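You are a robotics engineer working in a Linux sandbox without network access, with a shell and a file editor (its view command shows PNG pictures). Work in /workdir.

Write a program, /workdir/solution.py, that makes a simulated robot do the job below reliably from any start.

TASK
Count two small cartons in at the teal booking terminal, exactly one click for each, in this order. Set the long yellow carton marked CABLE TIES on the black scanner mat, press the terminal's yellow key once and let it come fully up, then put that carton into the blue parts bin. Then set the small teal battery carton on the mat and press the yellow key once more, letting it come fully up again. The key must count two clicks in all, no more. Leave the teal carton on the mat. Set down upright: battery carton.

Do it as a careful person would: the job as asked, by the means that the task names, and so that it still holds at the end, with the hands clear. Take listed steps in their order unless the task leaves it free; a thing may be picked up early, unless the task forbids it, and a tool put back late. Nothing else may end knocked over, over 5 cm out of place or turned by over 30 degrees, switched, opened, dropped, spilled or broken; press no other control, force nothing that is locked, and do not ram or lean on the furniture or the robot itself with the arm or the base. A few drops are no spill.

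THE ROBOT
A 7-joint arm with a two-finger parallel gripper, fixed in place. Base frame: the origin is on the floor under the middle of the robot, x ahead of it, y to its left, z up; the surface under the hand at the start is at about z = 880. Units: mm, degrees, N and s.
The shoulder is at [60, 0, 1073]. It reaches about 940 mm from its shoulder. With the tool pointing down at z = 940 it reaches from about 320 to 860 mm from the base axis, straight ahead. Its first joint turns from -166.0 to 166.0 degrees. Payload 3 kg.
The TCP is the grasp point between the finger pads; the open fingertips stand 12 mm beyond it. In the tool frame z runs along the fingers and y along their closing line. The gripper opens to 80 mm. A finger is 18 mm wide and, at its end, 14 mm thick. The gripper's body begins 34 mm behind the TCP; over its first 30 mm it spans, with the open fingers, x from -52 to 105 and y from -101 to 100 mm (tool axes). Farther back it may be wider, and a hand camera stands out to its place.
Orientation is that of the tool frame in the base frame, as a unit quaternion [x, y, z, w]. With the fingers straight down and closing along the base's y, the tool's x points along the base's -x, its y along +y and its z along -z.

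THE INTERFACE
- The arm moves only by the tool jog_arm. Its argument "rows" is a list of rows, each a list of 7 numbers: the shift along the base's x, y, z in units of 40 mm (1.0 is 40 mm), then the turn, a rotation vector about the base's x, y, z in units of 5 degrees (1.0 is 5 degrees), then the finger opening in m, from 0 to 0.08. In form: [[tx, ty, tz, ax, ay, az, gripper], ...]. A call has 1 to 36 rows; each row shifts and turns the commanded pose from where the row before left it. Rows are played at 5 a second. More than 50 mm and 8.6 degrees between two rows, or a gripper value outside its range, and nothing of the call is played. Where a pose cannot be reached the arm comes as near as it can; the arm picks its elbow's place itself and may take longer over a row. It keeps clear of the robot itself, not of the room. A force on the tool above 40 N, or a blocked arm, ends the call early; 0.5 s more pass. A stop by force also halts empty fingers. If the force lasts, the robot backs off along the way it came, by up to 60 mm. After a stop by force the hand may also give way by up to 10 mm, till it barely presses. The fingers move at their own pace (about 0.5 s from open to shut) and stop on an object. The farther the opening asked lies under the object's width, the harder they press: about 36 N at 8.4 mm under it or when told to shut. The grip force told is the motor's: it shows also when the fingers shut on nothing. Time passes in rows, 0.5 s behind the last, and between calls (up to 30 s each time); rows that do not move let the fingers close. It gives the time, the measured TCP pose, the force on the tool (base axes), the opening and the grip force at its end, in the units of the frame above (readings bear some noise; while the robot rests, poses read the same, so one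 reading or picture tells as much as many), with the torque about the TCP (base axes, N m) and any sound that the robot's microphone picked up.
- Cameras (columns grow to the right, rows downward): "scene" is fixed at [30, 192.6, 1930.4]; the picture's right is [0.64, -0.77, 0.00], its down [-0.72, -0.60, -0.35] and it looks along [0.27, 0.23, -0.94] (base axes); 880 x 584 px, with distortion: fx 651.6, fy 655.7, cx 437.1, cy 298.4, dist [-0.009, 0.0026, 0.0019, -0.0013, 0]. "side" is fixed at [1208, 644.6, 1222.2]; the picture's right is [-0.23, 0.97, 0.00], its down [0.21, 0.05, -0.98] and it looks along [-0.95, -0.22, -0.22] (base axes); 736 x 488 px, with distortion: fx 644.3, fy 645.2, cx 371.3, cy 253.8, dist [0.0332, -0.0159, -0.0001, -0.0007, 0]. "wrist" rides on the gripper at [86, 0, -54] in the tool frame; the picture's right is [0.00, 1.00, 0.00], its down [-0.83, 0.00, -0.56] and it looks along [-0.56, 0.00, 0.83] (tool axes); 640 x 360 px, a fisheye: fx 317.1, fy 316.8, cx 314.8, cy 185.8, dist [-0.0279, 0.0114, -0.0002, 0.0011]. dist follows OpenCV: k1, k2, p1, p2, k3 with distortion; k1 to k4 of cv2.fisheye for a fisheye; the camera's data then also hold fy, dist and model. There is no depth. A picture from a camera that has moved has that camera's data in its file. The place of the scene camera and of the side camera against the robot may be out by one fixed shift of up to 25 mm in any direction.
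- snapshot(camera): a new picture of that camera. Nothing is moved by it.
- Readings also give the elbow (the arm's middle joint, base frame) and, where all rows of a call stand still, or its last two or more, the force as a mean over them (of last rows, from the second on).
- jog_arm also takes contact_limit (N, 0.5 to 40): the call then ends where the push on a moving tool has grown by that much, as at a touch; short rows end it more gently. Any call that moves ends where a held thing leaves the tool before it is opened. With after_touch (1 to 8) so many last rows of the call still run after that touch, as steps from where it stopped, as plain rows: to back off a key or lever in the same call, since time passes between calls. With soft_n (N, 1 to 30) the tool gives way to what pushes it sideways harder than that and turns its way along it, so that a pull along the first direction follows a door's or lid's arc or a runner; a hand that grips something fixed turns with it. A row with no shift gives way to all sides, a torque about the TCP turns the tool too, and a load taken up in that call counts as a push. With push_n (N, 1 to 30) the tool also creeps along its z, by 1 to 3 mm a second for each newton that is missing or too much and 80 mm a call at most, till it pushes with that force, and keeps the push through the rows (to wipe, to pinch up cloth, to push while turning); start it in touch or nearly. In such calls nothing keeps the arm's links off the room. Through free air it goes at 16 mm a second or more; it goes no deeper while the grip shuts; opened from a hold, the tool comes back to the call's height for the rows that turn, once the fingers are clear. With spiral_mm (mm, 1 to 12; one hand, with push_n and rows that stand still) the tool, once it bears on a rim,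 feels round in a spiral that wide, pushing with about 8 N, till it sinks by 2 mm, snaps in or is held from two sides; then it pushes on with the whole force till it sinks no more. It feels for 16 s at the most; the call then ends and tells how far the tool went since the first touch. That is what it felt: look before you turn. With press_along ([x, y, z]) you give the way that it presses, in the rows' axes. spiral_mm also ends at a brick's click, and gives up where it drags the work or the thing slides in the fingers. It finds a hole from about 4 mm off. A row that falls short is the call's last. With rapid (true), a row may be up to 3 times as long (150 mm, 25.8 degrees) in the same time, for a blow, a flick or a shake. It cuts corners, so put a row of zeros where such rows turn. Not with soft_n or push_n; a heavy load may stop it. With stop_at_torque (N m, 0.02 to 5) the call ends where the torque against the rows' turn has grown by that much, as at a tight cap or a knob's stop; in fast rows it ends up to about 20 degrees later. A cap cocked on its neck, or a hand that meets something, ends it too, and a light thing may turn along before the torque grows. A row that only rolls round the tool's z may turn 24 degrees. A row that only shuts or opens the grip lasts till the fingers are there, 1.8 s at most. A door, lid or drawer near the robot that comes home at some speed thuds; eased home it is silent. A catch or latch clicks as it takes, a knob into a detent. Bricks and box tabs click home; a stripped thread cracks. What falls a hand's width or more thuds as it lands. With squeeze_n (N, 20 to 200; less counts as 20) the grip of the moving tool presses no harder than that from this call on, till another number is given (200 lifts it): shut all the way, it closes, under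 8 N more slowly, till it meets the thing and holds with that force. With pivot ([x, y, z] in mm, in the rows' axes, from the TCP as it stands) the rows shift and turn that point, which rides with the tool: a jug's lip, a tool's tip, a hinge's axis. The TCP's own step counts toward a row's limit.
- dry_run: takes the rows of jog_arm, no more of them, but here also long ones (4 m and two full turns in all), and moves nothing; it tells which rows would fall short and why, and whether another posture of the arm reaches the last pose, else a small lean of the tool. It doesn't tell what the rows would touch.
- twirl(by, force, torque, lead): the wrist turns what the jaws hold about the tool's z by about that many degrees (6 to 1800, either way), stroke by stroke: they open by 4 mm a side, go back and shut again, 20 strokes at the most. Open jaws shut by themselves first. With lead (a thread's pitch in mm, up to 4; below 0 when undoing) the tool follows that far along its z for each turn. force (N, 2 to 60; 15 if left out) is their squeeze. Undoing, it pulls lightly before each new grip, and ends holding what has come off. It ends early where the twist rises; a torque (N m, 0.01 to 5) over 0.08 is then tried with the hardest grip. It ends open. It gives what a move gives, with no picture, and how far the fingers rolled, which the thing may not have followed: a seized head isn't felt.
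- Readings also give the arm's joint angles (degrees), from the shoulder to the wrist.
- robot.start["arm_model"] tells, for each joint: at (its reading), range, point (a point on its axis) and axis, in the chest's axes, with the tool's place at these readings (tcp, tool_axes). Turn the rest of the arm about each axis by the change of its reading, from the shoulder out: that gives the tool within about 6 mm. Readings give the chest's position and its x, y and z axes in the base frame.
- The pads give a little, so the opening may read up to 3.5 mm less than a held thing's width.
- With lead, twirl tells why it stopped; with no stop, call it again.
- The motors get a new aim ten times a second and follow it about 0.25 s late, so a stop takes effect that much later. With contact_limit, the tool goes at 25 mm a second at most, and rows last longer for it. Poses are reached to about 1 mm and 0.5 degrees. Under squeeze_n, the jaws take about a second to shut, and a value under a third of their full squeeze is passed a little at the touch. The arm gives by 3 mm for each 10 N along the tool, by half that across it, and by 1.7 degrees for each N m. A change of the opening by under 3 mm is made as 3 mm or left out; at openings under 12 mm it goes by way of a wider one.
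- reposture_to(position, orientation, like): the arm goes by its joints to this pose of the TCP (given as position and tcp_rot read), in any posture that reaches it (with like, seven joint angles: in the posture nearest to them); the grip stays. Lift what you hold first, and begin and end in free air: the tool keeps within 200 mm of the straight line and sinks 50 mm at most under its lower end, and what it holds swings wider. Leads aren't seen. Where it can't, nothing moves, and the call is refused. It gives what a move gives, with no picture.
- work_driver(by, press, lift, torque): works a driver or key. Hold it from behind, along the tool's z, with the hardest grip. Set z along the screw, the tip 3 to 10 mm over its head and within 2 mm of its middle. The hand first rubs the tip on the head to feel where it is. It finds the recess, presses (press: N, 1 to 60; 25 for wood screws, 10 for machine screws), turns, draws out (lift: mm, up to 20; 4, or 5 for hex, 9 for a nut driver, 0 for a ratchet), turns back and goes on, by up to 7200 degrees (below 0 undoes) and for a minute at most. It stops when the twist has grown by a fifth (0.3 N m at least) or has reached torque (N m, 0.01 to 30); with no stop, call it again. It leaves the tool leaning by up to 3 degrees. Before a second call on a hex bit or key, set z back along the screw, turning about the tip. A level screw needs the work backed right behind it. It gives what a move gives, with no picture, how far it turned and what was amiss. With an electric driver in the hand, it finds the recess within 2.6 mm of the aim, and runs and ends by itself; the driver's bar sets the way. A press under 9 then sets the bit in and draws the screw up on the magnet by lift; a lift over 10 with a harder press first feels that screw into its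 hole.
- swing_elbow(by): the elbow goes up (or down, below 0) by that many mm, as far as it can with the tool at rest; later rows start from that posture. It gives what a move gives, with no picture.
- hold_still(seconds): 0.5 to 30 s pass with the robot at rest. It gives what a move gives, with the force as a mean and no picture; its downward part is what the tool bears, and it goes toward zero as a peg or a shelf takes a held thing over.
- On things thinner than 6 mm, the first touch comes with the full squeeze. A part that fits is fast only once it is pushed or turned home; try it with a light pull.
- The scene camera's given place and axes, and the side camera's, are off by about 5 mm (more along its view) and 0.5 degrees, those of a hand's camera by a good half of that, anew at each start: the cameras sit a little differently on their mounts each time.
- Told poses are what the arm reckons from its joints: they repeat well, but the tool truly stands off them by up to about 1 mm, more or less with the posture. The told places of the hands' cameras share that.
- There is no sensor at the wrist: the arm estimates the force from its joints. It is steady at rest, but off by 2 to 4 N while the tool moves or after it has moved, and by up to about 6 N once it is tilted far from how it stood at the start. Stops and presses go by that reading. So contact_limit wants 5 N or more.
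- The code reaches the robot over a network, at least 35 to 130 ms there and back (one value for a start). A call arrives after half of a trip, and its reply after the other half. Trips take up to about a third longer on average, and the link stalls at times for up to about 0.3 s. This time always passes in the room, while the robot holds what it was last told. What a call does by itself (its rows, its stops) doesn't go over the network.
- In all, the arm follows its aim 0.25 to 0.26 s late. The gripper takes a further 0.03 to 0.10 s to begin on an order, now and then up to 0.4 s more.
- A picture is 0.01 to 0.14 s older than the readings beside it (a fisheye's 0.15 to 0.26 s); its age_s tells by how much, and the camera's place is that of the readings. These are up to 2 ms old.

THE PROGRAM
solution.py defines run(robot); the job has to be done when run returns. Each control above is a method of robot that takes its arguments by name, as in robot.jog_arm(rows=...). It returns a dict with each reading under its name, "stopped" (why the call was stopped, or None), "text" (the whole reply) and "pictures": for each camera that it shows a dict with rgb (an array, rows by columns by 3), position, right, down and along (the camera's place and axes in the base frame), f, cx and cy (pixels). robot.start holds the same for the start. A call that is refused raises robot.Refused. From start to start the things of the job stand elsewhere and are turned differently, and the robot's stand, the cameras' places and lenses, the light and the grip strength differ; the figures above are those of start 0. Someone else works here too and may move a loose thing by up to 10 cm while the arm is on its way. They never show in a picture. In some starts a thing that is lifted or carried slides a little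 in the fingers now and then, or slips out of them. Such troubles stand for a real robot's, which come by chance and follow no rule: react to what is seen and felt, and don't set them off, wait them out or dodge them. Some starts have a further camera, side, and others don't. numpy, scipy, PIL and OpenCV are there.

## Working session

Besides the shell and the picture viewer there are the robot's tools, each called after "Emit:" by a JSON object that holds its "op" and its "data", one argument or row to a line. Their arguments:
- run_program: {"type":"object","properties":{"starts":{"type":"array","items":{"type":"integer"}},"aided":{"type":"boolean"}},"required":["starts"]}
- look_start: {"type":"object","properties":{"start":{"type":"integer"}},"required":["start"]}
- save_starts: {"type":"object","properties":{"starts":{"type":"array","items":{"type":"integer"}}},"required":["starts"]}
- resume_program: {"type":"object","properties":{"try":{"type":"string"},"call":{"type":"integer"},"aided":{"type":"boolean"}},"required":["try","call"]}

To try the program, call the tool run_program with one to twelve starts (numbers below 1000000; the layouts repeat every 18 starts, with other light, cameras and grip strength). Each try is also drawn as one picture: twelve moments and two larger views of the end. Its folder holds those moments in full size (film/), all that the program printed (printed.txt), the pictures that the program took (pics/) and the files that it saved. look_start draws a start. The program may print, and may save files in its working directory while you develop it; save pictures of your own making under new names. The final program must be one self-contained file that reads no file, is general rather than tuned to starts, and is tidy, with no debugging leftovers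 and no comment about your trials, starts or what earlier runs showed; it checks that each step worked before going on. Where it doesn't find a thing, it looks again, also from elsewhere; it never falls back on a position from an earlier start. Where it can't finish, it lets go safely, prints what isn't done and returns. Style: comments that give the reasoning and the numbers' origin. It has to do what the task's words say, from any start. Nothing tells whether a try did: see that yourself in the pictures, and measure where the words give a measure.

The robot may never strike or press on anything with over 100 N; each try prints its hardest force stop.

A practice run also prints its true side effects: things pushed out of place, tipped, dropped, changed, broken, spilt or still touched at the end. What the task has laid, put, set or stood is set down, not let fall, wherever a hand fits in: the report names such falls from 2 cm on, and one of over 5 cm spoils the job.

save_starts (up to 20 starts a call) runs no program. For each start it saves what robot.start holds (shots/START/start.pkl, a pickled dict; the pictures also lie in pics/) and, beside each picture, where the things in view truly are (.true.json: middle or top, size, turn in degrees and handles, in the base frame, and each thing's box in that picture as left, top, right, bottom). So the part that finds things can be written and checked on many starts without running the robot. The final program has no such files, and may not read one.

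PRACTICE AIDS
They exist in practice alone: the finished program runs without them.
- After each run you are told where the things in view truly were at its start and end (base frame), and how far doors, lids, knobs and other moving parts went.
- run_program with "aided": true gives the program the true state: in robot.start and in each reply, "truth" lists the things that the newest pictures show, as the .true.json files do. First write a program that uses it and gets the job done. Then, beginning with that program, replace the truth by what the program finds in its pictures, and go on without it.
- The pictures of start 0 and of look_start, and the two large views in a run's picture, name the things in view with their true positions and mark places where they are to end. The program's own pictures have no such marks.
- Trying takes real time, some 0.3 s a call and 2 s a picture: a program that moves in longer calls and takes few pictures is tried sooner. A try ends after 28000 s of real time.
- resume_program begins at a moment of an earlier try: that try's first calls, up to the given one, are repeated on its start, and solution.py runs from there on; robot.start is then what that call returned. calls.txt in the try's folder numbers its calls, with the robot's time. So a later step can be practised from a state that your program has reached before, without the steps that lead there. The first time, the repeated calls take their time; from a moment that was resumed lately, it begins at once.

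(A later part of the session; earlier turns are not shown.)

```bash
cd /workdir && sed -n 1,620p solution.py
```

```text
"""Count two cartons in at the booking terminal, with one click of its key for each.

Every thing of the job has a measured solid model.  Its place is found by laying the model's
outline on the colour edges of a picture: roughly with the scene camera, and exactly with the
hand camera just before the hand acts on it.  Hand poses and routes are picked from candidates
that the arm can reach and that keep hand, wrist and load clear of those models.  Whatever ends
in a touch is done slowly and under a contact limit.

Units are mm, degrees and N; places are in the base frame unless a comment names another.
"""

import collections
import contextlib
import copy
import functools
import heapq
import itertools

import cv2
import numpy as np
from scipy import ndimage
from scipy.spatial.transform import Rotation


class GiveUp(Exception):
    """The job cannot go on; the text says why."""


class Hindered(Exception):
    """A step did not go as planned, and may be tried again after a new look."""


class Slipped(Exception):
    """The carton has left the fingers."""


# ---------------------------------------------------------------------------------------------
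# Geometry
# ---------------------------------------------------------------------------------------------

UP = np.array([0.0, 0.0, 1.0])
DOWNWARD = np.diag([1.0, -1.0, -1.0])  # tool axes with the fingers down and the camera along +x


def turn(axis, degrees):
    return Rotation.from_euler(axis, degrees, degrees=True).as_matrix()


def length(vector):
    return float(np.linalg.norm(vector))


def unit(vector):
    return vector / max(length(vector), 1e-9)


def bearing(vector):
    return float(np.degrees(np.arctan2(vector[1], vector[0])))


def ring(radius, count=8):
    angles = np.arange(count) * 2 * np.pi / count
    return radius * np.stack([np.cos(angles), np.sin(angles), np.zeros(count)], axis=1)


class Frame:
    """A rigid pose: origin p and axes R.  Calling it maps its own points into the parent."""

    def __init__(self, p=(0, 0, 0), R=np.eye(3)):
        self.p, self.R = np.array(p, float), np.array(R, float)

    def __call__(self, points):
        return np.asarray(points, float) @ self.R.T + self.p

    def __matmul__(self, other):
        return Frame(self(other.p), self.R @ other.R)

    def inverse(self):
        return Frame(-self.p @ self.R, self.R.T)

    def moved(self, shift):
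        return Frame(self.p + shift, self.R)

    def turn_to(self, other):
        """The rotation vector, in degrees about the base axes, from this pose to the other."""
        return Rotation.from_matrix(other.R @ self.R.T).as_rotvec(degrees=True)

    def gap_to(self, other):
        """How far two poses differ; a degree counts as 1 mm, its arc at a carton's end."""
        return max(length(other.p - self.p), length(self.turn_to(other)))


class Prism:
    """A convex solid: an anticlockwise profile in (y, z), drawn out along x."""

    def __init__(self, x_range, profile):
        profile = np.array(profile, float)
        count = len(profile)
        near, far = (np.column_stack([np.full(count, float(x)), profile]) for x in x_range)
        sides = np.roll(profile, -1, axis=0) - profile
        self.corners = np.vstack([near, far])
        self.normals = np.array([unit(np.array([0, dz, -dy])) for dy, dz in sides]
                                + [(-1, 0, 0), (1, 0, 0)])
        self.offsets = (self.corners @ self.normals.T).max(axis=0)
        self.edges = []  # both ends of each edge, and the two faces that meet in it
        for i in range(count):
            j = (i + 1) % count
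            self.edges += [(near[i], near[j], i, count), (far[i], far[j], i, count + 1),
                           (near[j], far[j], i, j)]
        # At 6 mm spacing a 3 mm bin wall cannot pass between two points unnoticed.
        self.wire = np.vstack([np.linspace(a, b, int(length(b - a) / 6) + 2)
                               for a, b, _, _ in self.edges])

    def distance(self, points):
        """Distance of the points from the solid, negative inside it."""
        over = points @ self.normals.T - self.offsets
        return np.linalg.norm(np.maximum(over, 0), axis=-1) + np.minimum(over.max(axis=-1), 0)

    def edge_samples(self, spacing):
        """Evenly spread points on the edges, with each one's direction and two faces."""
        points, directions, faces = [], [], []
        for a, b, first, second in self.edges:
            count = int(round(length(b - a) / spacing))
            points += [a + (b - a) * (k + 0.5) / count for k in range(count)]
            directions += [unit(b - a)] * count
            faces += [(first, second)] * count
        return np.array(points), np.array(directions), np.array(faces)


def block(x_range, y_range, z_range):
    (y0, y1), (z0, z1) = y_range, z_range
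    return Prism(x_range, [(y0, z0), (y1, z0), (y1, z1), (y0, z1)])


def patch(x_half, y_half):
    """A grid of points on a level rectangle round the origin."""
    return np.array([(x, y, 0.0) for x in np.linspace(-x_half, x_half, 7)
                     for y in np.linspace(-y_half, y_half, 4)])


# ---------------------------------------------------------------------------------------------
# The things.  Their sizes are measured on the equipment; their places never are assumed.
# ---------------------------------------------------------------------------------------------

BENCH = 880.0  # the working surface, as the robot's description gives it
MAT_HALF, MAT_THICKNESS = 150.0, 4.0


class Model:
    """What a thing looks like and what room it takes.  The origin is on its top.

    shape, colour: the solid whose outline shows in that colour against `ground`.
    cues: (colour, radius) rings round the origin, a quick test of where it may stand at all.
    face: (colour, points) on its top, which tell it from a mere outline.
    step, yaws: the grid of the search.  solids: what the arm has to keep clear of.
    trust: for points on the shape's edges, how surely the colour ends there (0 to 1).
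    """

    def __init__(self, shape, colour, cues, face, step, yaws, solids=None, ground=None,
                 trust=lambda points: 1.0):
        self.shape, self.colour, self.cues, self.face = shape, colour, cues, face
        self.step, self.yaws, self.ground, self.trust = step, yaws, ground, trust
        self.solids = solids or [shape]
        self.size = np.ptp(shape.corners, axis=0)
        self.height = -shape.corners[:, 2].min()
        girth = self.size[0] + self.size[1]
        self.sparse, self.dense = shape.edge_samples(girth / 9), shape.edge_samples(girth / 50)


class Thing:
    """A model at a place.  `score` (0 to 1) tells how well a picture bore that out."""

    def __init__(self, model, frame, score=0.0):
        self.model, self.frame, self.score = model, frame, score

    def corners(self):
        return self.frame(self.model.shape.corners)

    def middle(self):
        return self.corners().mean(axis=0)


def carton_model(colour, long, wide, high):
    """The lower half of a carton bears labels and lies in shadow, so its edges count for less."""
    shape = block((-long / 2, long / 2), (-wide / 2, wide / 2), (-high, 0))
    return Model(shape, colour, [(colour, wide / 2 - 5)], (colour, patch(long / 2 - 6, wide / 2 - 5)),
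                 step=5, yaws=range(0, 180, 10),
                 trust=lambda points: np.where(points[:, 2] > -0.45 * high, 1, 0.2))


# The scanner's head (70 x 75, 395 to 440 over the mat's middle) hangs on a boom from a post
# behind the mat; all three are taken a little larger here.  The mat's y points to the post.
MAT = Model(
    block((-MAT_HALF, MAT_HALF), (-MAT_HALF, MAT_HALF), (-MAT_THICKNESS, 0)), "black",
    [("black", 60), ("black", 115)], ("black", patch(130, 130)), step=12, yaws=range(0, 90, 5),
    solids=[block((-38, 38), (-45, 50), (386, 450)), block((-15, 15), (50, 200), (380, 450)),
            block((-32, 32), (152, 212), (-MAT_THICKNESS, 450))],
    ground="wood")

# The terminal is a desk of 260 x 160 whose panel rises from 40 to 100 toward +y.  Its origin is
# the middle of the key's cap, which stands 7 out of the panel.
PANEL_SLOPE = 20.5
PANEL = Frame(R=turn("x", PANEL_SLOPE))  # z stands out of the panel, against the key's travel
DESK = Prism((-220, 40), [(-38, -62), (122, -62), (122, 38), (-38, -22)])


def control(x_range, y_range, top):
    """The room that a control takes on the panel, in the panel's axes."""
    (y0, y1), foot = y_range, -7
    return Prism(x_range, PANEL([(0, y0, foot), (0, y1, foot), (0, y1, top), (0, y0, top)])[:, 1:])


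TERMINAL = Model(
    DESK, "teal", [("key", 4), ("black", 26)],
    ("black", PANEL(patch(110, 35) + (-90, 12, -7))), step=6, yaws=range(0, 360, 3),
    # Key, mode dial and power switch; the last two are taken 10 higher, for the key's stroke.
    solids=[DESK, control((-16, 16), (-14, 14), 0), control((-124, -76), (-22, 28), 22),
            control((-208, -172), (-20, 32), 36)])

# The bin is 110 x 160 x 80 with walls of 3; toward +y its sides slope down to a low front.  The
# two boxes of fuses in it leave no room beside them, so a carton comes to rest on their tops.
BIN_PROFILE = [(-80, -80), (80, -80), (80, -40), (42, 0), (-80, 0)]
BIN_INSIDE = (52, 77)  # half of its width and length
BIN_CONTENTS = BENCH + 33  # a floor of 3 and boxes of 30


def bin_model(wall_colour):
    return Model(
        Prism((-55, 55), BIN_PROFILE), wall_colour, [("blue", 58)],
        ("blue", np.vstack([patch(50, 75)[:4], patch(50, 75)[-4:]])),
        step=8, yaws=range(0, 360, 8),
        # The bin is open: no edge runs across it where the slope begins.
        trust=lambda points: 1.0 - np.isclose(points[:, 1:], BIN_PROFILE[3]).all(axis=1),
        # From above its ends look alike, so the arm takes all four walls to be of full height.
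        solids=[block(x, y, (-80, 0)) for x, y in (((-55, -52), (-80, 80)), ((52, 55), (-80, 80)),
                                                   ((-55, 55), (-80, -77)), ((-55, 55), (77, 80)))])


# Its rim is always a full blue, but an outer wall that is seen at a slant may look nearly grey.
BINS = [bin_model("blue"), bin_model("bluish")]

# Each carton as it should stand, then as it may lie after a fall: on its side, on its end.
TIES = [carton_model("yellow", *size) for size in ((110, 50, 40), (110, 40, 50), (50, 40, 110))]
CELLS = [carton_model("teal", *size) for size in ((75, 32, 54), (75, 54, 32), (54, 32, 75))]
FALLEN = TIES[1:] + CELLS[1:]

# A green box with a black top lies near the cartons.  It is no part of the job, only in the way.
DEVICE = Model(block((-40, 40), (-60, 60), (-50, 0)), "green", [("green", 42)], ("black", patch(30, 50)),
               step=8, yaws=range(0, 180, 10))

MODELS = {"mat": [MAT], "terminal": [TERMINAL], "bin": BINS, "ties": TIES, "cells": CELLS,
          "device": [DEVICE]}
# The bin holds a yellow box and the terminal is teal: their pixels say nothing about a carton.
LOOKALIKE = {"ties": "bin", "cells": "terminal"}


# ---------------------------------------------------------------------------------------------
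# Seeing
# ---------------------------------------------------------------------------------------------

# Ranges of hue (degrees), saturation and value after the white balance.  They leave some 12 degrees
# for light and shade; the wood (saturation up to 0.52) stays under the cartons' yellow (0.65 and more).
COLOURS = {
    "yellow": ((36, 68), (0.60, 1), (0.18, 1)),
    "key": ((36, 68), (0.38, 1), (0.35, 1)),
    "green": ((85, 138), (0.40, 1), (0.15, 1)),
    "teal": ((146, 197), (0.30, 1), (0.10, 1)),
    "blue": ((204, 236), (0.42, 1), (0.08, 1)),
    "bluish": ((204, 248), (0.15, 1), (0.08, 1)),
    "wood": ((15, 65), (0.12, 0.6), (0.25, 1)),
    "black": ((0, 360), (0, 0.33), (0, 0.42)),
}
FISHEYE_RIM = 325  # px from the middle; beyond it the hand camera's picture is dark
SLIDES = (0, 1, 5)  # of x, y, z and the turns about them: how a standing thing can move
IN_GRIP = (0, 2, 4)  # and a carton between the pads, in the tool frame: along them, and swinging


class View:
    """One picture with its camera.  `gains` are that camera's white balance."""

    def __init__(self, picture, gains=(1, 1, 1)):
        self.camera = picture
        self.origin = np.array(picture["position"], float)
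        self.axes = np.array([picture["right"], picture["down"], picture["along"]], float)
        balanced = np.minimum(np.asarray(picture["rgb"]) / 255 * gains, 1)
        self.rgb = cv2.GaussianBlur(balanced.astype(np.float32), (0, 0), 0.8)
        self.hsv = cv2.cvtColor(self.rgb, cv2.COLOR_RGB2HSV)
        self.masks = {}
        self.clear = np.ones(self.rgb.shape[:2], np.float32)  # 0 where the picture tells nothing
        if picture.get("model") == "fisheye":
            rows, columns = np.indices(self.clear.shape)
            self.clear[np.hypot(columns - picture["cx"], rows - picture["cy"]) > FISHEYE_RIM] = 0

    def moved(self, motion):
        """This view, with the camera's told place corrected by a motion in the base frame."""
        view = copy.copy(self)
        view.origin, view.axes = motion(self.origin), self.axes @ motion.R.T
        return view

    def project(self, points):
        """Pixel (column, row) of each point, by OpenCV's two lens models."""
        camera, k = self.camera, self.camera.get("dist", np.zeros(5))
        x, y, z = np.moveaxis((points - self.origin) @ self.axes.T, -1, 0)
        if camera.get("model") == "fisheye":
            radius = np.hypot(x, y) + 1e-9
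            angle = np.minimum(np.arctan2(radius, z), 1.6)
            s = angle ** 2
            scale = angle * (1 + s * (k[0] + s * (k[1] + s * (k[2] + s * k[3])))) / radius
            a, b = x * scale, y * scale
        else:
            x, y = x / np.maximum(z, 1), y / np.maximum(z, 1)
            s = np.minimum(x * x + y * y, 1.5)  # farther out the polynomial would fold back
            scale = 1 + s * (k[0] + s * (k[1] + s * k[4]))
            a = x * scale + 2 * k[2] * x * y + k[3] * (s + 2 * x * x)
            b = y * scale + k[2] * (s + 2 * y * y) + 2 * k[3] * x * y
        return np.stack([camera["f"] * a + camera["cx"],
                         camera.get("fy", camera["f"]) * b + camera["cy"]], axis=-1)

    def pixels_per_mm(self, points):
        return self.camera["f"] / np.linalg.norm(points - self.origin, axis=-1)

    def mask(self, colour):
        if colour not in self.masks:
            low, high = np.array(COLOURS[colour], float).T
            mask = cv2.inRange(self.hsv, low, high + 1e-3) > 0
            if colour == "teal":
                # Its range is so wide that blur spreads it 3 px over the black mat.  The true
                # edge is where the colour has faded to about half of its strength nearby.
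                strength = self.hsv[..., 1] * self.hsv[..., 2] * mask
                mask &= strength >= 0.4 * ndimage.maximum_filter(strength, 7)
            self.masks[colour] = mask.astype(np.float32)
< truncated lines 332-355 >
...w of the
    bench the darkest 15 % are the mat and other black things, which have no colour of their own."""
    view = View(picture)
    pixels = view.rgb[(view.clear > 0) & (view.hsv[..., 2] > 0.05)]  # darker ones are mostly grain
    value = pixels.max(axis=1)
    dark = pixels[value <= np.percentile(value, 15)]
    return 1 / np.median(dark / dark.mean(axis=1, keepdims=True), axis=0)


def sample(image, pixels):
    """The image between its pixels; 0 outside it."""
    return ndimage.map_coordinates(image, [pixels[..., 1], pixels[..., 0]], order=1)


def outline(view, model, samples, places, axes):
    """For many poses at once: the edge samples' pixels, their outward normals in the picture,
    and their weights.  Only those on the outline count, between a face seen and a face turned
    away, and little where print may reach the edge."""
    points, directions, faces = samples
    eyes = np.einsum("ni,nij->nj", view.origin - places, axes)
    facing = eyes @ model.shape.normals.T > model.shape.offsets
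    on_outline = facing[:, faces[:, 0]] != facing[:, faces[:, 1]]

    def pixels_of(local):
        return view.project(local @ axes.transpose(0, 2, 1) + places[:, None])

    pixels = pixels_of(points)
    along = pixels_of(points + directions) - pixels
    normals = along[..., ::-1] * (1, -1) / (np.linalg.norm(along, axis=-1, keepdims=True) + 1e-9)
    outward = pixels - pixels_of(points + 0.02 * (model.shape.corners.mean(axis=0) - points))
    normals *= np.sign((normals * outward).sum(axis=-1, keepdims=True))
    return pixels, normals, on_outline * model.trust(points)


def rate(view, model, samples, places, axes, slack):
    """Score poses from 0 to 1: the model's colour has to end within `slack` mm of its outline,
    and its top has to show.  What is out of view counts as half borne out."""
    pixels, normals, weights = outline(view, model, samples, places, axes)
    probe = normals * np.maximum(slack * view.pixels_per_mm(places), 2.5)[:, None, None]
    mask = view.mask(model.colour)
    inside = np.max([sample(mask, pixels - depth * probe) for depth in (0.3, 1, 1.7)], axis=0)
    ground = view.mask(model.ground) if model.ground else 1 - mask
    clear = sample(view.clear, pixels + probe) * sample(view.clear, pixels - probe)
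    borne_out = inside * sample(ground, pixels + probe) * clear + 0.4 * (1 - clear)
    edges = (borne_out * weights).sum(axis=1) / np.maximum(weights.sum(axis=1), 1)
    colour, points = model.face
    face, in_view = view.share(colour, points @ axes.transpose(0, 2, 1) + places[:, None])
    # Print and contents cover up to 0.4 of a top; a mere glimpse of it tells nothing.
    return edges * np.where(in_view < 0.25, 1, np.minimum(0.3 + face / 0.6 * 0.7, 1))


def support(view, thing, slack):
    """That score for one thing, from all the samples of its edges."""
    return rate(view, thing.model, thing.model.dense, thing.frame.p[None], thing.frame.R[None], slack)[0]


def edge_offsets(view, model, pixels, normals, reach):
    """How far out along each normal the model's colour ends (px), and how distinct that is."""
    steps = np.arange(-reach - 2, reach + 2.1, 0.5)
    line = pixels[:, None] + steps[None, :, None] * normals[:, None]
    mask = sample(view.mask(model.colour), line)
    drop = np.maximum(mask[:, :-8] + mask[:, 2:-6] - mask[:, 6:-2] - mask[:, 8:], 0) / 2
    clear = sample(view.clear, line)
    drop *= (clear[:, :-8] > 0.99) & (clear[:, 8:] > 0.99)
    # A threshold only says which edge is meant; the steepest change of colour says where it is.
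    rgb = np.stack([sample(view.rgb[..., channel], line) for channel in range(3)], axis=-1)
    change = np.linalg.norm(rgb[:, 5:-3] - rgb[:, 3:-5], axis=-1)
    # Where the colour comes back farther out, the edge is most likely one of the print.
    beyond = np.maximum.accumulate(mask[:, :7:-1], axis=1)[:, ::-1]
    steps = steps[4:-4]
    merit = np.minimum(drop, 0.5) * change * (1 - 0.8 * beyond) / (1 + (steps / reach) ** 2)
    best = np.argmax(merit, axis=1)
    return steps[best], drop[np.arange(len(best)), best]


def nudge(amounts, freedoms):
    """A small motion, by so many mm and degrees in each of the freedoms."""
    motion = np.zeros(6)
    motion[list(freedoms)] = amounts
    return Frame(motion[:3], Rotation.from_rotvec(motion[3:], degrees=True).as_matrix())


class Misfit:
    """For points on a thing's outline: how far outside them the edge in the picture lies, in mm
    and within `slack`, and how much each counts."""

    def __init__(self, view, thing, slack):
        model, frame = thing.model, thing.frame
        pixels, normals, weights = (
            part[0] for part in outline(view, model, model.dense, frame.p[None], frame.R[None]))
        self.view, self.points = view, frame(model.dense[0])[weights > 0]
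        self.pixels, normals, weights = (part[weights > 0] for part in (pixels, normals, weights))
        # From close by, a thing's near end shows several times as large as its far end.
        self.scale = view.pixels_per_mm(thing.middle())
        nearness = view.pixels_per_mm(self.points)[:, None] / self.scale
        offsets, distinct = edge_offsets(view, model, self.pixels, normals * nearness,
                                         max(slack * self.scale, 3))
        self.offsets, self.weights = offsets / self.scale, weights * (distinct > 0.3)
        self.outward = normals / nearness / self.scale

    def effect(self, frame, freedoms):
        """How far out the points would go if they moved with the frame by 1 in each freedom."""
        local = frame.inverse()(self.points)
        shifts = [self.view.project((frame @ nudge(one, freedoms))(local)) - self.pixels
                  for one in np.eye(len(freedoms))]
        return (np.array(shifts) * self.outward).sum(axis=-1).T


DAMPING = 0.03  # holds still a freedom about which the pictures say nothing


def reweighted(effect, offsets, weights, tolerance, amounts):
    """Improve the amounts of the freedoms (columns of `effect`) that explain the offsets, with
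    little regard to those that stay more than the tolerance off."""
    for _ in range(4):
        weighted = effect.T * weights / (1 + ((offsets - effect @ amounts) / tolerance) ** 2) ** 2
        amounts = np.linalg.solve(weighted @ effect + DAMPING * np.eye(len(amounts)), weighted @ offsets)
    return amounts


def consensus(effect, offsets, weights, tolerance):
    """The amounts that explain most of the offsets.  Edges of print and of neighbouring things
    may mislead the first guess, so guesses from a few samples each compete first."""
    count, freedoms = effect.shape
    if weights.sum() < 1:
        return np.zeros(freedoms)
    drawn = np.random.default_rng(0).choice(count, (120, freedoms + 1), p=weights / weights.sum())
    rows = effect[drawn].transpose(0, 2, 1)
    guesses = np.linalg.solve(rows @ effect[drawn] + DAMPING * np.eye(freedoms),
                              rows @ offsets[drawn][..., None])[..., 0]
    support = 1 / (1 + ((offsets - guesses @ effect.T) / tolerance) ** 2) @ weights
    best = guesses[np.argmax(support - 0.01 * (guesses ** 2).sum(axis=1))]
    return reweighted(effect, offsets, weights, tolerance, best)


def refine(view, thing, slack=None):
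    """Slide and turn the standing thing till its outline lies on the picture's edges."""
    model, frame = thing.model, thing.frame
    for share in (1, 1, 0.5, 0.3):
        misfit = Misfit(view, Thing(model, frame), share * (slack or 1.6 * model.step))
        tolerance = max(1, 1.5 / misfit.scale)  # the models hold to 1 mm, an edge's place to 1.5 px
        amounts = consensus(misfit.effect(frame, SLIDES), misfit.offsets, misfit.weights, tolerance)
        frame = frame @ nudge(amounts, SLIDES)
    return Thing(model, frame, support(view, Thing(model, frame), slack=2))


def calibrate(sightings, things):
    """How the hand camera truly sits, as a motion of its told place in the tool frame.

    `sightings` are (tool pose, view) from different sides.  A camera that is off its told place
    sees the same fixed things at different places, so its error and their places can be solved
    for together.  The things are moved to those places.
    """
    mount = Frame()
    for slack in (14, 14, 8, 5, 4):  # the camera is out by some 5, which may show double
        effects, misfits = [], []
        for (pose, view), (number, thing) in itertools.product(sightings, enumerate(things)):
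            misfit = Misfit(view.moved(pose @ mount @ pose.inverse()), thing, slack)
            effect = np.zeros((len(misfit.points), 6 + 3 * len(things)))
            effect[:, :6] = -misfit.effect(pose @ mount, range(6))
            effect[:, 6 + 3 * number:9 + 3 * number] = misfit.effect(thing.frame, SLIDES)
            effects.append(effect)
            misfits.append(misfit)
        amounts = reweighted(np.vstack(effects), np.concatenate([misfit.offsets for misfit in misfits]),
                             np.concatenate([misfit.weights for misfit in misfits]), slack / 2.5,
                             np.zeros(6 + 3 * len(things)))
        mount = mount @ nudge(amounts[:6], range(6))
        for thing, slides in zip(things, amounts[6:].reshape(-1, 3)):
            thing.frame = thing.frame @ nudge(slides, SLIDES)
    return mount


def busyness(view, blur):
    """How much fine detail there is round each pixel.  Print shows in it; light and shade hardly do."""
    grey = np.log(view.rgb.mean(axis=-1) + 0.05)
    return cv2.GaussianBlur(np.abs(grey - cv2.GaussianBlur(grey, (0, 0), 2)), (0, 0), blur)


def correlation(first, second, weights):
    """From -1 to 1, along the last axis."""
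    total = np.maximum(weights.sum(axis=-1, keepdims=True), 1)
    a, b = ((values - (values * weights).sum(axis=-1, keepdims=True) / total) * weights
            for values in (first, second))
    return (a * b).sum(axis=-1) / np.sqrt((a * a).sum(axis=-1) * (b * b).sum(axis=-1) + 1e-9)


def follow_print(before, now, carton):
    """Where a held carton has got to between two views, all in the tool frame.  Its outline
    changes little as it swings, so this goes by the print on its top and its near end."""
    long, wide, high = carton.model.size
    near_end = np.sign(carton.frame.R[0, 0]) * long / 2
    motion = Frame()
    # First up to 18 mm and 32 degrees, in steps that the blur (px) bridges; then within one step.
    for blur, spacing, step, reach in ((5, 2.5, (3, 3, 4), (6, 6, 8)), (2, 1.5, (1, 1, 1.3), (3, 3, 3))):
        profile = ([(x, 0) for x in np.arange(1 - long / 2, long / 2, spacing)]
                   + [(near_end, z) for z in np.arange(2 - high, 0, spacing)])
        points = carton.frame([(x, y, z) for x, z in profile
                               for y in np.arange(3 - wide / 2, wide / 2 - 2.9, spacing)])
        points = points[sample(before.clear, before.project(points)) > 0.99]
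        pattern = sample(busyness(before, blur), before.project(points))
        amounts = step * np.array(list(itertools.product(*(range(-n, n + 1) for n in reach))))
        motions = [motion @ nudge(amount, IN_GRIP) for amount in amounts]
        pixels = now.project(np.array([tried(points) for tried in motions]))
        in_view = sample(now.clear, pixels)
        scores = correlation(pattern, sample(busyness(now, blur), pixels), in_view)
        scores *= in_view.mean(axis=1) ** 0.5
        best = np.argmax(scores - 0.002 * np.linalg.norm(amounts, axis=1))  # of equals, the least motion
        motion = motions[best]
    return Thing(carton.model, motion @ carton.frame, scores[best])


def search(view, model, floor, around, radius):
    """The best fit of the model standing on `floor` within `radius` of a point, or None."""
    span = np.arange(-radius, radius + 1, model.step)
    grid = np.stack(np.meshgrid(span, span), axis=-1).reshape(-1, 2)
    grid = grid[np.linalg.norm(grid, axis=1) <= radius] + around[:2]
    places = np.column_stack([grid, np.full(len(grid), floor + model.height)])
    places = places[sample(view.clear, view.project(places)) > 0.5]
    hint = np.ones(len(places))
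    for colour, spread in model.cues:
        hint = np.minimum(hint, view.share(colour, places[:, None] + ring(spread))[0])
    likeliest = np.argsort(-hint)[:700]  # several times the grid points that a thing covers
    places = places[likeliest[hint[likeliest] > 0.35]]
    if not len(places):
        return None
    starts = []
    for yaw in model.yaws:
        axes = turn("z", yaw)
        scores = rate(view, model, model.sparse, places, np.tile(axes, (len(places), 1, 1)), model.step)
        starts.append(Thing(model, Frame(places[np.argmax(scores)], axes), scores.max()))
    starts.sort(key=lambda start: -start.score)
    best = max((refine(view, start) for start in starts[:5]), key=lambda fit: fit.score)
    about_face = Thing(model, best.frame @ Frame(R=turn("z", 180)))  # the bin looks much alike so
    return max(best, refine(view, best), refine(view, about_face), key=lambda fit: fit.score)



# ---------------------------------------------------------------------------------------------
# The arm's body, its reach, and the room it moves in
# ---------------------------------------------------------------------------------------------

# From the robot's description and its arm model.  The last two axes cross 207 behind the TCP,
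# and the wrist's middle lies 88 beside that point.
SHOULDER = np.array([60.0, 0.0, 1073.0])
UPPER_ARM, FOREARM, HAND, WRIST_OFFSET = 326.6, 392.8, 207.0, 88.0
FOREARM_KINK = 12.1  # the forearm's axis dips so much more than the line from elbow to wrist
ELBOW_SWING = 30.0  # the robot lets its elbow drift to either side of upright; so much is allowed for
# From shoulder to wrist: the elbow 4 degrees from its stop, and 15 short of the arm being straight.
SHORTEST_SPAN, LONGEST_SPAN = 238.0, UPPER_ARM + FOREARM - 6
EYE, GAZE = np.array([86.0, 0.0, -54.0]), np.array([-0.56, 0.0, 0.83])  # hand camera, tool frame
WIDEST, FINGERTIP = 80.0, 12.0
CLUTTER = 20.0  # pens and paper may lie anywhere on the bench, and are no higher than this

# In the tool frame: the gripper's body, the box on its back, and the camera with its stalk.
CAMERA_PROFILE = [(98, -49), (74, -66), (30, -93), (87, -84), (111, -68)]  # in (x, z)
HAND_BODY = np.vstack([block((-18, 18), (-102, 102), (-105, -34)).wire,
                       block((-52, -18), (-16, 16), (-84, -44)).wire,
                       Frame(R=turn("z", -90))(Prism((-13, 13), CAMERA_PROFILE).wire)])
# Balls (x, y, z, radius) round the last two links, in the tool frame.
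HAND_BALLS = np.array([(0, 0, -130, 52), (0, 0, -180, 55), (0, 0, -232, 62),
                       (0, 72, -135, 32), (0, -72, -135, 32)])
# Balls (back from the wrist, to the left, radius) round the forearm, which bulges to the left.
FOREARM_BALLS = np.array([(0, 0, 66), (0, 80, 58), (70, 85, 46), (140, 65, 52), (220, 10, 68),
                          (300, 0, 68), (380, 0, 72)])
```

Emit:
{"op": "run_program", "data": {
  "starts": [1039,2025,1047]
}}

```text
start 1039: the program ran to its end; ended at 141 s after 101 calls; force stops 0; side effects: none; picture: runs/048_start1039/film.png
truly, at the start (base frame, mm): cable tie box middle [587.0, -116.0, 900.0], turned 35.0 degrees; scanner mat top [678.0, -320.0, 884.0], turned -90.0 degrees; booking terminal scan key middle [760.0, -90.0, 938.0], slid to -0.0 (shut 0.0, open 3.0); parts bin middle [640.0, -600.0, 920.0], turned 90.0 degrees; battery box middle [402.0, -300.0, 907.0], turned 129.0 degrees; marker pen middle [438.0, -530.0, 889.0], turned -20.0 degrees
truly, at the end (base frame, mm): cable tie box middle [640.0, -600.0, 933.0], turned 0.0 degrees; scanner mat top [678.0, -320.0, 884.0], turned -90.0 degrees; booking terminal scan key middle [760.0, -90.0, 938.0], slid to -0.0 (shut 0.0, open 3.0); parts bin middle [640.0, -600.0, 920.0], turned 90.0 degrees; battery box middle [629.0, -320.0, 911.0], turned 150.0 degrees; tagged direct box middle [478.0, 100.0, 905.0], turned -90.0 degrees; booking terminal mode dial middle [762.0, 10.0, 947.0], turned to 0.0 degrees (shut 0.0, open 100.0); booking terminal power switch middle [767.0, 100.0, 955.0], turned to 50.0 degrees (shut 0.0, open 50.0)
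truly, parts that move: booking terminal scan key slides from 0 (shut) to 3 (open) mm: -0 at the start, -0 to 3 on the way, -0 at the end; booking terminal mode dial turns from 0 (shut) to 100 (open) degrees: 0 at the start, 0 to 0 on the way, 0 at the end; booking terminal power switch turns from 0 (shut) to 50 (open) degrees: 50 at the start, 50 to 50 on the way, 50 at the end
Counted in with one click: the CABLE TIES carton.
Counted in with one click: the battery carton.

start 2025: the program ran to its end; ended at 155 s after 111 calls; force stops 0; side effects: none; picture: runs/048_start2025/film.png
truly, at the start (base frame, mm): cable tie box middle [431.0, 195.0, 900.0], turned 56.0 degrees; scanner mat top [741.0, 147.0, 884.0], turned -45.0 degrees; booking terminal scan key middle [636.0, 368.0, 938.0], slid to -0.0 (shut 0.0, open 3.0); parts bin middle [912.0, -78.0, 920.0], turned 135.0 degrees; battery box middle [655.0, -38.0, 907.0], turned -111.0 degrees; tagged direct box middle [303.0, 303.0, 905.0], turned -45.0 degrees; booking terminal power switch middle [507.0, 507.0, 955.0], turned to 50.0 degrees (shut 0.0, open 50.0); tagged network switch middle [154.0, 479.0, 895.0], turned -40.0 degrees; booking terminal mode dial middle [567.0, 440.0, 947.0], turned to 0.0 degrees (shut 0.0, open 100.0)
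truly, at the end (base frame, mm): cable tie box middle [910.0, -81.0, 933.0], turned 45.0 degrees; scanner mat top [741.0, 147.0, 884.0], turned -45.0 degrees; booking terminal scan key middle [636.0, 368.0, 938.0], slid to -0.0 (shut 0.0, open 3.0); parts bin middle [912.0, -78.0, 920.0], turned 135.0 degrees; battery box middle [707.0, 112.0, 911.0], turned -165.0 degrees; tagged direct box middle [303.0, 303.0, 905.0], turned -45.0 degrees; booking terminal mode dial middle [567.0, 440.0, 947.0], turned to 0.0 degrees (shut 0.0, open 100.0); booking terminal power switch middle [507.0, 507.0, 955.0], turned to 50.0 degrees (shut 0.0, open 50.0)
truly, parts that move: booking terminal scan key slides from 0 (shut) to 3 (open) mm: -0 at the start, -0 to 3 on the way, -0 at the end; booking terminal power switch turns from 0 (shut) to 50 (open) degrees: 50 at the start, 50 to 50 on the way, 50 at the end; booking terminal mode dial turns from 0 (shut) to 100 (open) degrees: 0 at the start, 0 to 0 on the way, 0 at the end
Hindered: the CABLE TIES carton is not where it was.
Counted in with one click: the CABLE TIES carton.
Counted in with one click: the battery carton.

start 1047: the program ran to its end; ended at 140 s after 101 calls; force stops 0; side effects: none; picture: runs/048_start1047/film.png
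truly, at the start (base frame, mm): cable tie box middle [417.0, 134.0, 900.0], turned 135.0 degrees; scanner mat top [741.0, 147.0, 884.0], turned -45.0 degrees; booking terminal scan key middle [636.0, 368.0, 938.0], slid to -0.0 (shut 0.0, open 3.0); parts bin middle [912.0, -78.0, 920.0], turned 135.0 degrees; battery box middle [537.0, 0.0, 907.0], turned 135.0 degrees; marker pen middle [720.0, -171.0, 889.0], turned 25.0 degrees
truly, at the end (base frame, mm): cable tie box middle [910.0, -81.0, 933.0], turned -135.0 degrees; scanner mat top [741.0, 147.0, 884.0], turned -45.0 degrees; booking terminal scan key middle [636.0, 368.0, 938.0], slid to -0.0 (shut 0.0, open 3.0); parts bin middle [912.0, -78.0, 920.0], turned 135.0 degrees; battery box middle [706.0, 111.0, 911.0], turned -165.0 degrees; tagged direct box middle [303.0, 303.0, 905.0], turned -45.0 degrees; booking terminal mode dial middle [567.0, 440.0, 947.0], turned to 0.0 degrees (shut 0.0, open 100.0); booking terminal power switch middle [507.0, 507.0, 955.0], turned to 50.0 degrees (shut 0.0, open 50.0)
truly, parts that move: booking terminal scan key slides from 0 (shut) to 3 (open) mm: -0 at the start, -0 to 3 on the way, -0 at the end; booking terminal mode dial turns from 0 (shut) to 100 (open) degrees: 0 at the start, 0 to 0 on the way, 0 at the end; booking terminal power switch turns from 0 (shut) to 50 (open) degrees: 50 at the start, 50 to 50 on the way, 50 at the end
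Counted in with one click: the CABLE TIES carton.
Counted in with one click: the battery carton.
```

```bash
cd /workdir && cp solution.py dev/final_048.py && sed -n 620,945p solution.py
```

```text
@functools.lru_cache(maxsize=None)
def fingers(opening):
    """Both fingers as solids: a pad 15 thick, and a shank that widens to 27 toward the hand."""
    gap = opening / 2
    pad = block((-9, 9), (gap, gap + 15), (-6, FINGERTIP))
    shank = Prism((-9, 9), [(gap, -34), (gap + 27, -34), (gap + 27, -22), (gap + 15, -6), (gap, -6)])
    return [(Frame(R=turn("z", side)), solid) for side in (0, 180) for solid in (pad, shank)]


def lowest_tip(pose, opening):
    """The lowest corner of the fingertips, which are 18 wide and 14 thick."""
    return min(pose(patch(9, opening / 2 + 14) + (0, 0, FINGERTIP)), key=lambda point: point[2])


def hand_pose(place, heading, lean=0.0, roll=0.0):
    """The fingers down and the camera toward `heading`; `lean` points them away from the camera."""
    axes = Rotation.from_euler("ZYX", (heading, lean, roll), degrees=True).as_matrix()
    return Frame(place, axes @ DOWNWARD)


def inward(place):
    """The heading from a place to the robot.  A camera on that side looks out over the bench."""
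    return bearing(place - SHOULDER) + 180


def hand_angles(pose):
    """Heading, lean and roll.  The heading is counted round the way that the last joint can turn:
    its range (-209 to 119) has its middle 45 degrees from the camera facing inward."""
    heading, lean, roll = Rotation.from_matrix(pose.R @ DOWNWARD).as_euler("ZYX", degrees=True)
    middle = inward(pose.p) + 45
    return np.array([middle + (heading - middle + 180) % 360 - 180, lean, roll])


def twist(pose):
    """About what the last joint reads in this pose."""
    return inward(pose.p) - hand_angles(pose)[0]


def wrist_middle(pose, forearm=None):
    """It lies toward the forearm, which comes roughly from the shoulder if its axis is not given."""
    along = pose.R[:, 2]
    back = SHOULDER - pose.p if forearm is None else -forearm
    return pose.p - HAND * along + WRIST_OFFSET * unit(back - (back @ along) * along)


def overreach(pose):
    """By how much the pose is out of the arm's span, or nearer than 25 degrees to a stop of the
    last joint; 0 if it is in reach."""
    span, last_joint = length(wrist_middle(pose) - SHOULDER), twist(pose)
    return max(0, span - LONGEST_SPAN, SHORTEST_SPAN - span, last_joint - 94, -184 - last_joint)


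def elbow_circle(pose):
    """The axes of the circle on which the elbow may lie: toward the wrist, to the left, up."""
    way = unit(wrist_middle(pose) - SHOULDER)
    up = unit(UP - way[2] * way)
    return np.column_stack([way, np.cross(up, way), up])


def arm_balls(pose):
    """Rows of (x, y, z, radius) that cover wrist and forearm, wherever the robot puts its elbow."""
    span = min(length(wrist_middle(pose) - SHOULDER), LONGEST_SPAN)
    cosine = (span ** 2 + FOREARM ** 2 - UPPER_ARM ** 2) / (2 * span * FOREARM)
    dip = np.arccos(min(cosine, 1)) + np.radians(FOREARM_KINK)
    axes = elbow_circle(pose)
    balls = [np.column_stack([pose(HAND_BALLS[:, :3]), HAND_BALLS[:, 3]])]
    for swing in np.radians(np.linspace(-ELBOW_SWING, ELBOW_SWING, 5)):
        forearm = axes @ (np.cos(dip), -np.sin(dip) * np.sin(swing), -np.sin(dip) * np.cos(swing))
        left = unit(np.cross(forearm, pose.R[:, 2]))
        middles = wrist_middle(pose, forearm) + FOREARM_BALLS[:, :2] @ (-forearm, left)
        balls.append(np.column_stack([middles, FOREARM_BALLS[:, 2]]))
    return np.vstack(balls)


def viewpoint(target, heading, lean, distance):
    """The hand pose from which the camera looks straight at the target from that far."""
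    pose = hand_pose(target, heading, lean)
    return pose.moved(-pose.R @ (EYE + distance * GAZE))


def sweep(waypoints, stride=25.0, degrees=7.0):
    """The poses, one a row, along straight lines through the waypoints, without the first."""
    poses = []
    for start, end in zip(waypoints, waypoints[1:]):
        first, last = hand_angles(start), hand_angles(end)
        count = int(np.ceil(max(length(end.p - start.p) / stride, length(last - first) / degrees) - 1e-3))
        poses += [hand_pose(start.p + share * (end.p - start.p), *(first + share * (last - first)))
                  for share in np.linspace(0, 1, count + 1)[1:]]
    return poses


def detours(start, goal):
    """Ways from start to goal as (length, waypoints): straight, raised, drawn in to the robot."""
    def corners(pose, height):
        raised = pose.moved(max(height - pose.p[2], 0) * UP)
        return [raised] + [raised.moved(pull * turn("z", inward(pose.p) + aside)[:, 0])
                           for pull in (100, 220) for aside in (0, 45, -45)]

    low = min(start.p[2], goal.p[2])
    for height in [low + rise for rise in (0, 15, 30, 50, 80, 130)] + [max(start.p[2], goal.p[2])]:
        for first, last in itertools.product(corners(start, height), corners(goal, height)):
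            waypoints = [start, first, last, goal]
            yield sum(length(b.p - a.p) for a, b in zip(waypoints, waypoints[1:])), waypoints


def ranked(options, judge):
    """The (cost, option) pairs, cheapest first.  `judge` is slow, so it is asked only as an
    option comes up; it adds to the cost, or rules the option out with infinity."""
    heap = [(cost, number, False, option) for number, (cost, option) in enumerate(options)]
    heapq.heapify(heap)
    while heap:
        cost, number, judged, option = heapq.heappop(heap)
        if judged:
            yield cost, option
        elif (extra := judge(option)) < np.inf:
            heapq.heappush(heap, (cost + extra, number, True, option))


def cheapest(options, judge):
    return next(ranked(options, judge), (np.inf, None))


def tightness(gap, least, ample):
    """The cost of a clearance: none if it is ample, 20 at the least allowed, infinite below."""
    return np.inf if gap < least else 20 * max(ample - gap, 0) / (ample - least)


class Room:
    """The things as last seen, by name."""

    def __init__(self):
        self.things = {}

    def solids(self):
        for thing in self.things.values():
            for solid in thing.model.solids:
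                yield thing.frame, solid

    def clearance(self, poses, opening, load=None, touching_down=False):
        """The least gap, up to 40, between the room and the hand, arm and load in these poses.

        `load` is the held carton in the tool frame.  Only in touching down, slowly and under a
        contact limit, may anything come lower than the clutter on the bench.
        """
        tips = np.vstack([frame(solid.wire) for frame, solid in fingers(round(opening))])
        carried = load.frame(load.model.shape.wire) if load else np.empty((0, 3))
        body, tips, carried = (np.vstack([pose(part) for pose in poses])
                               for part in (HAND_BODY, tips, carried))
        balls = np.vstack([arm_balls(pose) for pose in poses])
        points = np.vstack([body, tips, carried])
        if touching_down:
            gap = min(40, tips[:, 2].min() - BENCH, body[:, 2].min() - BENCH - MAT_THICKNESS)
        else:
            gap = min(40, points[:, 2].min() - BENCH - CLUTTER)
        low, high = points.min(axis=0), points.max(axis=0)
        for frame, solid in self.solids():
            corners, local = frame(solid.corners), frame.inverse()
            gap = min(gap, (solid.distance(local(balls[:, :3])) - balls[:, 3]).min())
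            if max((corners.min(axis=0) - high).max(), (low - corners.max(axis=0)).max()) < gap:
                gap = min(gap, solid.distance(local(points)).min())
        return gap


# ---------------------------------------------------------------------------------------------
# Driving the arm
# ---------------------------------------------------------------------------------------------

MOST_ROWS = 36
SQUEEZE = 20  # N, the gentlest grip there is: these are light cartons
TOUCH = 7  # N, just over the 2 to 4 N by which the force reading wanders in a move


class Arm:
    """The robot's calls in terms of poses and millimetres."""

    def __init__(self, robot):
        self.robot = robot
        self.opening = WIDEST  # as asked; `width` is as measured
        self.load = None  # the carton in the fingers, as a Thing in the tool frame
        self.clicks_heard = 0
        self.read(robot.start)

    def read(self, reply):
        self.pose = Frame(reply["position"], Rotation.from_quat(reply["tcp_rot"]).as_matrix())
        self.width = reply["opening"]
        self.force, self.elbow = np.array(reply["wrist_force"]), np.array(reply["elbow"])
        self.clicks_heard += str(reply.get("heard")).count("click")

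    def picture(self, camera):
        return self.robot.snapshot(camera=camera)["pictures"][camera]

    def rows(self, poses):
        return [[*((b.p - a.p) / 40).tolist(), *(a.turn_to(b) / 5).tolist(), self.opening / 1000]
                for a, b in zip([self.pose] + poses, poses)]

    def can_follow(self, waypoints):
        """Ask the robot itself, which knows its joints and its own body, in few and long rows."""
        poses = sweep([self.pose] + waypoints, stride=120, degrees=40)
        try:
            return not poses or "would fall short" not in self.robot.dry_run(rows=self.rows(poses))["text"]
        except self.robot.Refused:
            return False

    def jog(self, poses, **limits):
        reply = self.robot.jog_arm(rows=self.rows(poses), **limits)
        self.read(reply)
        # Fingers that are 6 mm closer than the carton is wide hold nothing; the pads give by 3.5.
        if self.load and ("left the tool" in reply["text"] or self.width < self.load.model.size[1] - 6):
            self.load = None
            raise Slipped("the carton left the fingers")
        return reply

    def push(self, shift, stride):
        """Shift the arm's aim, which in a push lies ahead of the tool, by `stride` mm a row."""
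        return self.jog(sweep([self.pose, self.pose.moved(shift)], stride))

    def go(self, *waypoints):
        """Move through free air, at 125 mm/s at most.  A last row at rest lets the arm settle, for
        a picture may be a quarter of a second old."""
        poses = sweep([self.pose, *waypoints]) + [waypoints[-1]]
        for first in range(0, len(poses), MOST_ROWS):
            reply = self.jog(poses[first:first + MOST_ROWS])
            if reply["stopped"]:
                raise Hindered(reply["stopped"])
        if self.pose.gap_to(waypoints[-1]) > 6:
            raise Hindered("the arm fell short of its aim")

    def raise_elbow(self):
        """Bring the elbow upright again once it has drifted by a third of what is allowed for."""
        _, left, up = (self.elbow - SHOULDER) @ elbow_circle(self.pose)
        if abs(bearing((up, left))) > ELBOW_SWING / 3:
            with contextlib.suppress(self.robot.Refused):
                self.read(self.robot.swing_elbow(by=100))  # it stops where the elbow is highest

    def feel(self, goal, gently=0.0):
        """Move straight to the goal unless something is touched first; tell whether it was.

        A stop takes a quarter of a second, in which the push grows by 3.3 N a millimetre.  So the
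        last `gently` mm, where a touch is meant to come, go in rows of 1.25 mm (6 mm/s).
        """
        way = goal.p - self.pose.p
        near = goal.moved(-unit(way) * min(gently, length(way)))
        poses = sweep([self.pose, near], stride=15) + sweep([near, goal], stride=1.25) or [goal]
        return any(self.jog(poses[first:first + MOST_ROWS], contact_limit=TOUCH)["stopped"]
                   for first in range(0, len(poses), MOST_ROWS))

    def set_fingers(self, opening):
        self.load = None
        if opening != self.opening:
            self.opening = opening
            self.jog([self.pose], squeeze_n=SQUEEZE)


# ---------------------------------------------------------------------------------------------
# Where a carton can be gripped and put
# ---------------------------------------------------------------------------------------------

# A straight approach from `hover` to `pose`, and poses that have to be in reach after it.
Approach = collections.namedtuple("Approach", "hover pose opening onward", defaults=[()])


def clear_above(pose, carton):
    """The pose, raised if need be till the fingertips are 20 over the carton."""
    return pose.moved(max(carton.corners()[:, 2].max() + 20 - lowest_tip(pose, WIDEST)[2], 0) * UP)


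def grips(model, leans, shifts, depths, rolls=(0,)):
    """(cost, the tool's pose in the carton's frame).  Best is upright, over the middle and deep.
    A shift of 1 is a grip 25 from the end on the camera's side."""
    shifts = np.array(shifts) * (model.size[0] / 2 - 25)
    for lean, shift, depth, roll in itertools.product(leans, shifts, depths, rolls):
        yield (0.5 * abs(lean) + 0.5 * abs(shift) + 100 / depth + 4 * abs(roll),
               hand_pose((shift, 0, -depth), 0, lean, roll))


def grip_approaches(carton, choices):
    """(cost, approach) for each (cost, grip, onward poses), from either end of the carton.  The
    fingers open 15 a side for the cameras' errors; in a tight place 9 will do."""
    for (cost, grip, onward), end, play in itertools.product(choices, (0, 180), (15, 9)):
        pose = carton.frame @ Frame(R=turn("z", end)) @ grip
        hover = clear_above(pose, carton)
        yield (cost + 2 * (15 - play) + 0.1 * abs(twist(pose)),
               Approach(hover, pose, min(carton.model.size[1] + 2 * play, WIDEST), [hover, *onward]))


def mat_spots(mat, load):
    """(cost, approach) for putting the load on the mat, 25 or more from its edges.  The front half
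    keeps the wrist from under the scanner's head, and a camera facing the robot suits the next grip."""
    farthest = MAT_HALF - 25 - length(load.model.size[:2]) / 2
    for x, y, yaw in itertools.product((0, -30, 30, -60, 60), (-50, -62, -farthest, 0), range(0, 360, 15)):
        pose = mat.frame @ Frame((x, y, load.model.height), turn("z", yaw)) @ load.frame.inverse()
        yield (0.2 * abs(x) + 0.5 * abs(y + 50) + 0.15 * abs(twist(pose)),
               Approach(pose.moved(32 * UP), pose, min(load.model.size[1] + 20, WIDEST)))


def bin_spots(bin_, load):
    """(cost, approach) for putting the load in the bin, lengthwise: only so do the fingers fit
    beside it, and they open by just 3 a side.  Far from the robot it helps to turn it a little
    and to keep to the near end; if the hand still does not fit, it stops up to 12 short.  The
    carton keeps at least 4 from the walls, twice the error of the bin's measured place."""
    to_bin = bin_.frame.inverse()
    to_robot = to_bin(SHOULDER)
    near_end, near_side = np.sign(to_robot[1]), np.sign(to_robot[0])
    facing = np.sign(load.frame.R[0, 0])  # which end of the carton is on the camera's side
    for askew, shift, across, short in itertools.product(
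            (0, 7, 14), range(0, 46, 5), (0, 2.5), (0, 4, 8, 12)):
        yaw = 90 * near_end * facing - askew * near_end * near_side
        top = BIN_CONTENTS + short + load.model.height
        pose = Frame((0, 0, top), bin_.frame.R @ turn("z", yaw)) @ load.frame.inverse()
        pose.p[:2] = bin_.frame((-across * near_side, shift * near_end, 0))[:2]
        play = (BIN_INSIDE - np.abs((to_bin @ pose)(load.corners())[:, :2])).min()
        if play >= 4:
            # Hovering, the carton's foot is 10 over the rim.
            hover = pose.moved((bin_.frame.p[2] + 10 + load.model.height - top) * UP)
            yield (0.6 * askew + 0.15 * shift + across + 3 * short + tightness(play, 4, 10),
                   Approach(hover, pose, load.model.size[1] + 6))


def lies_within(carton, frame, half_x, half_y):
    return (np.abs(frame.inverse()(carton.corners())[:, :2]) < (half_x, half_y)).all()


# ---------------------------------------------------------------------------------------------
# The job
# ---------------------------------------------------------------------------------------------
```

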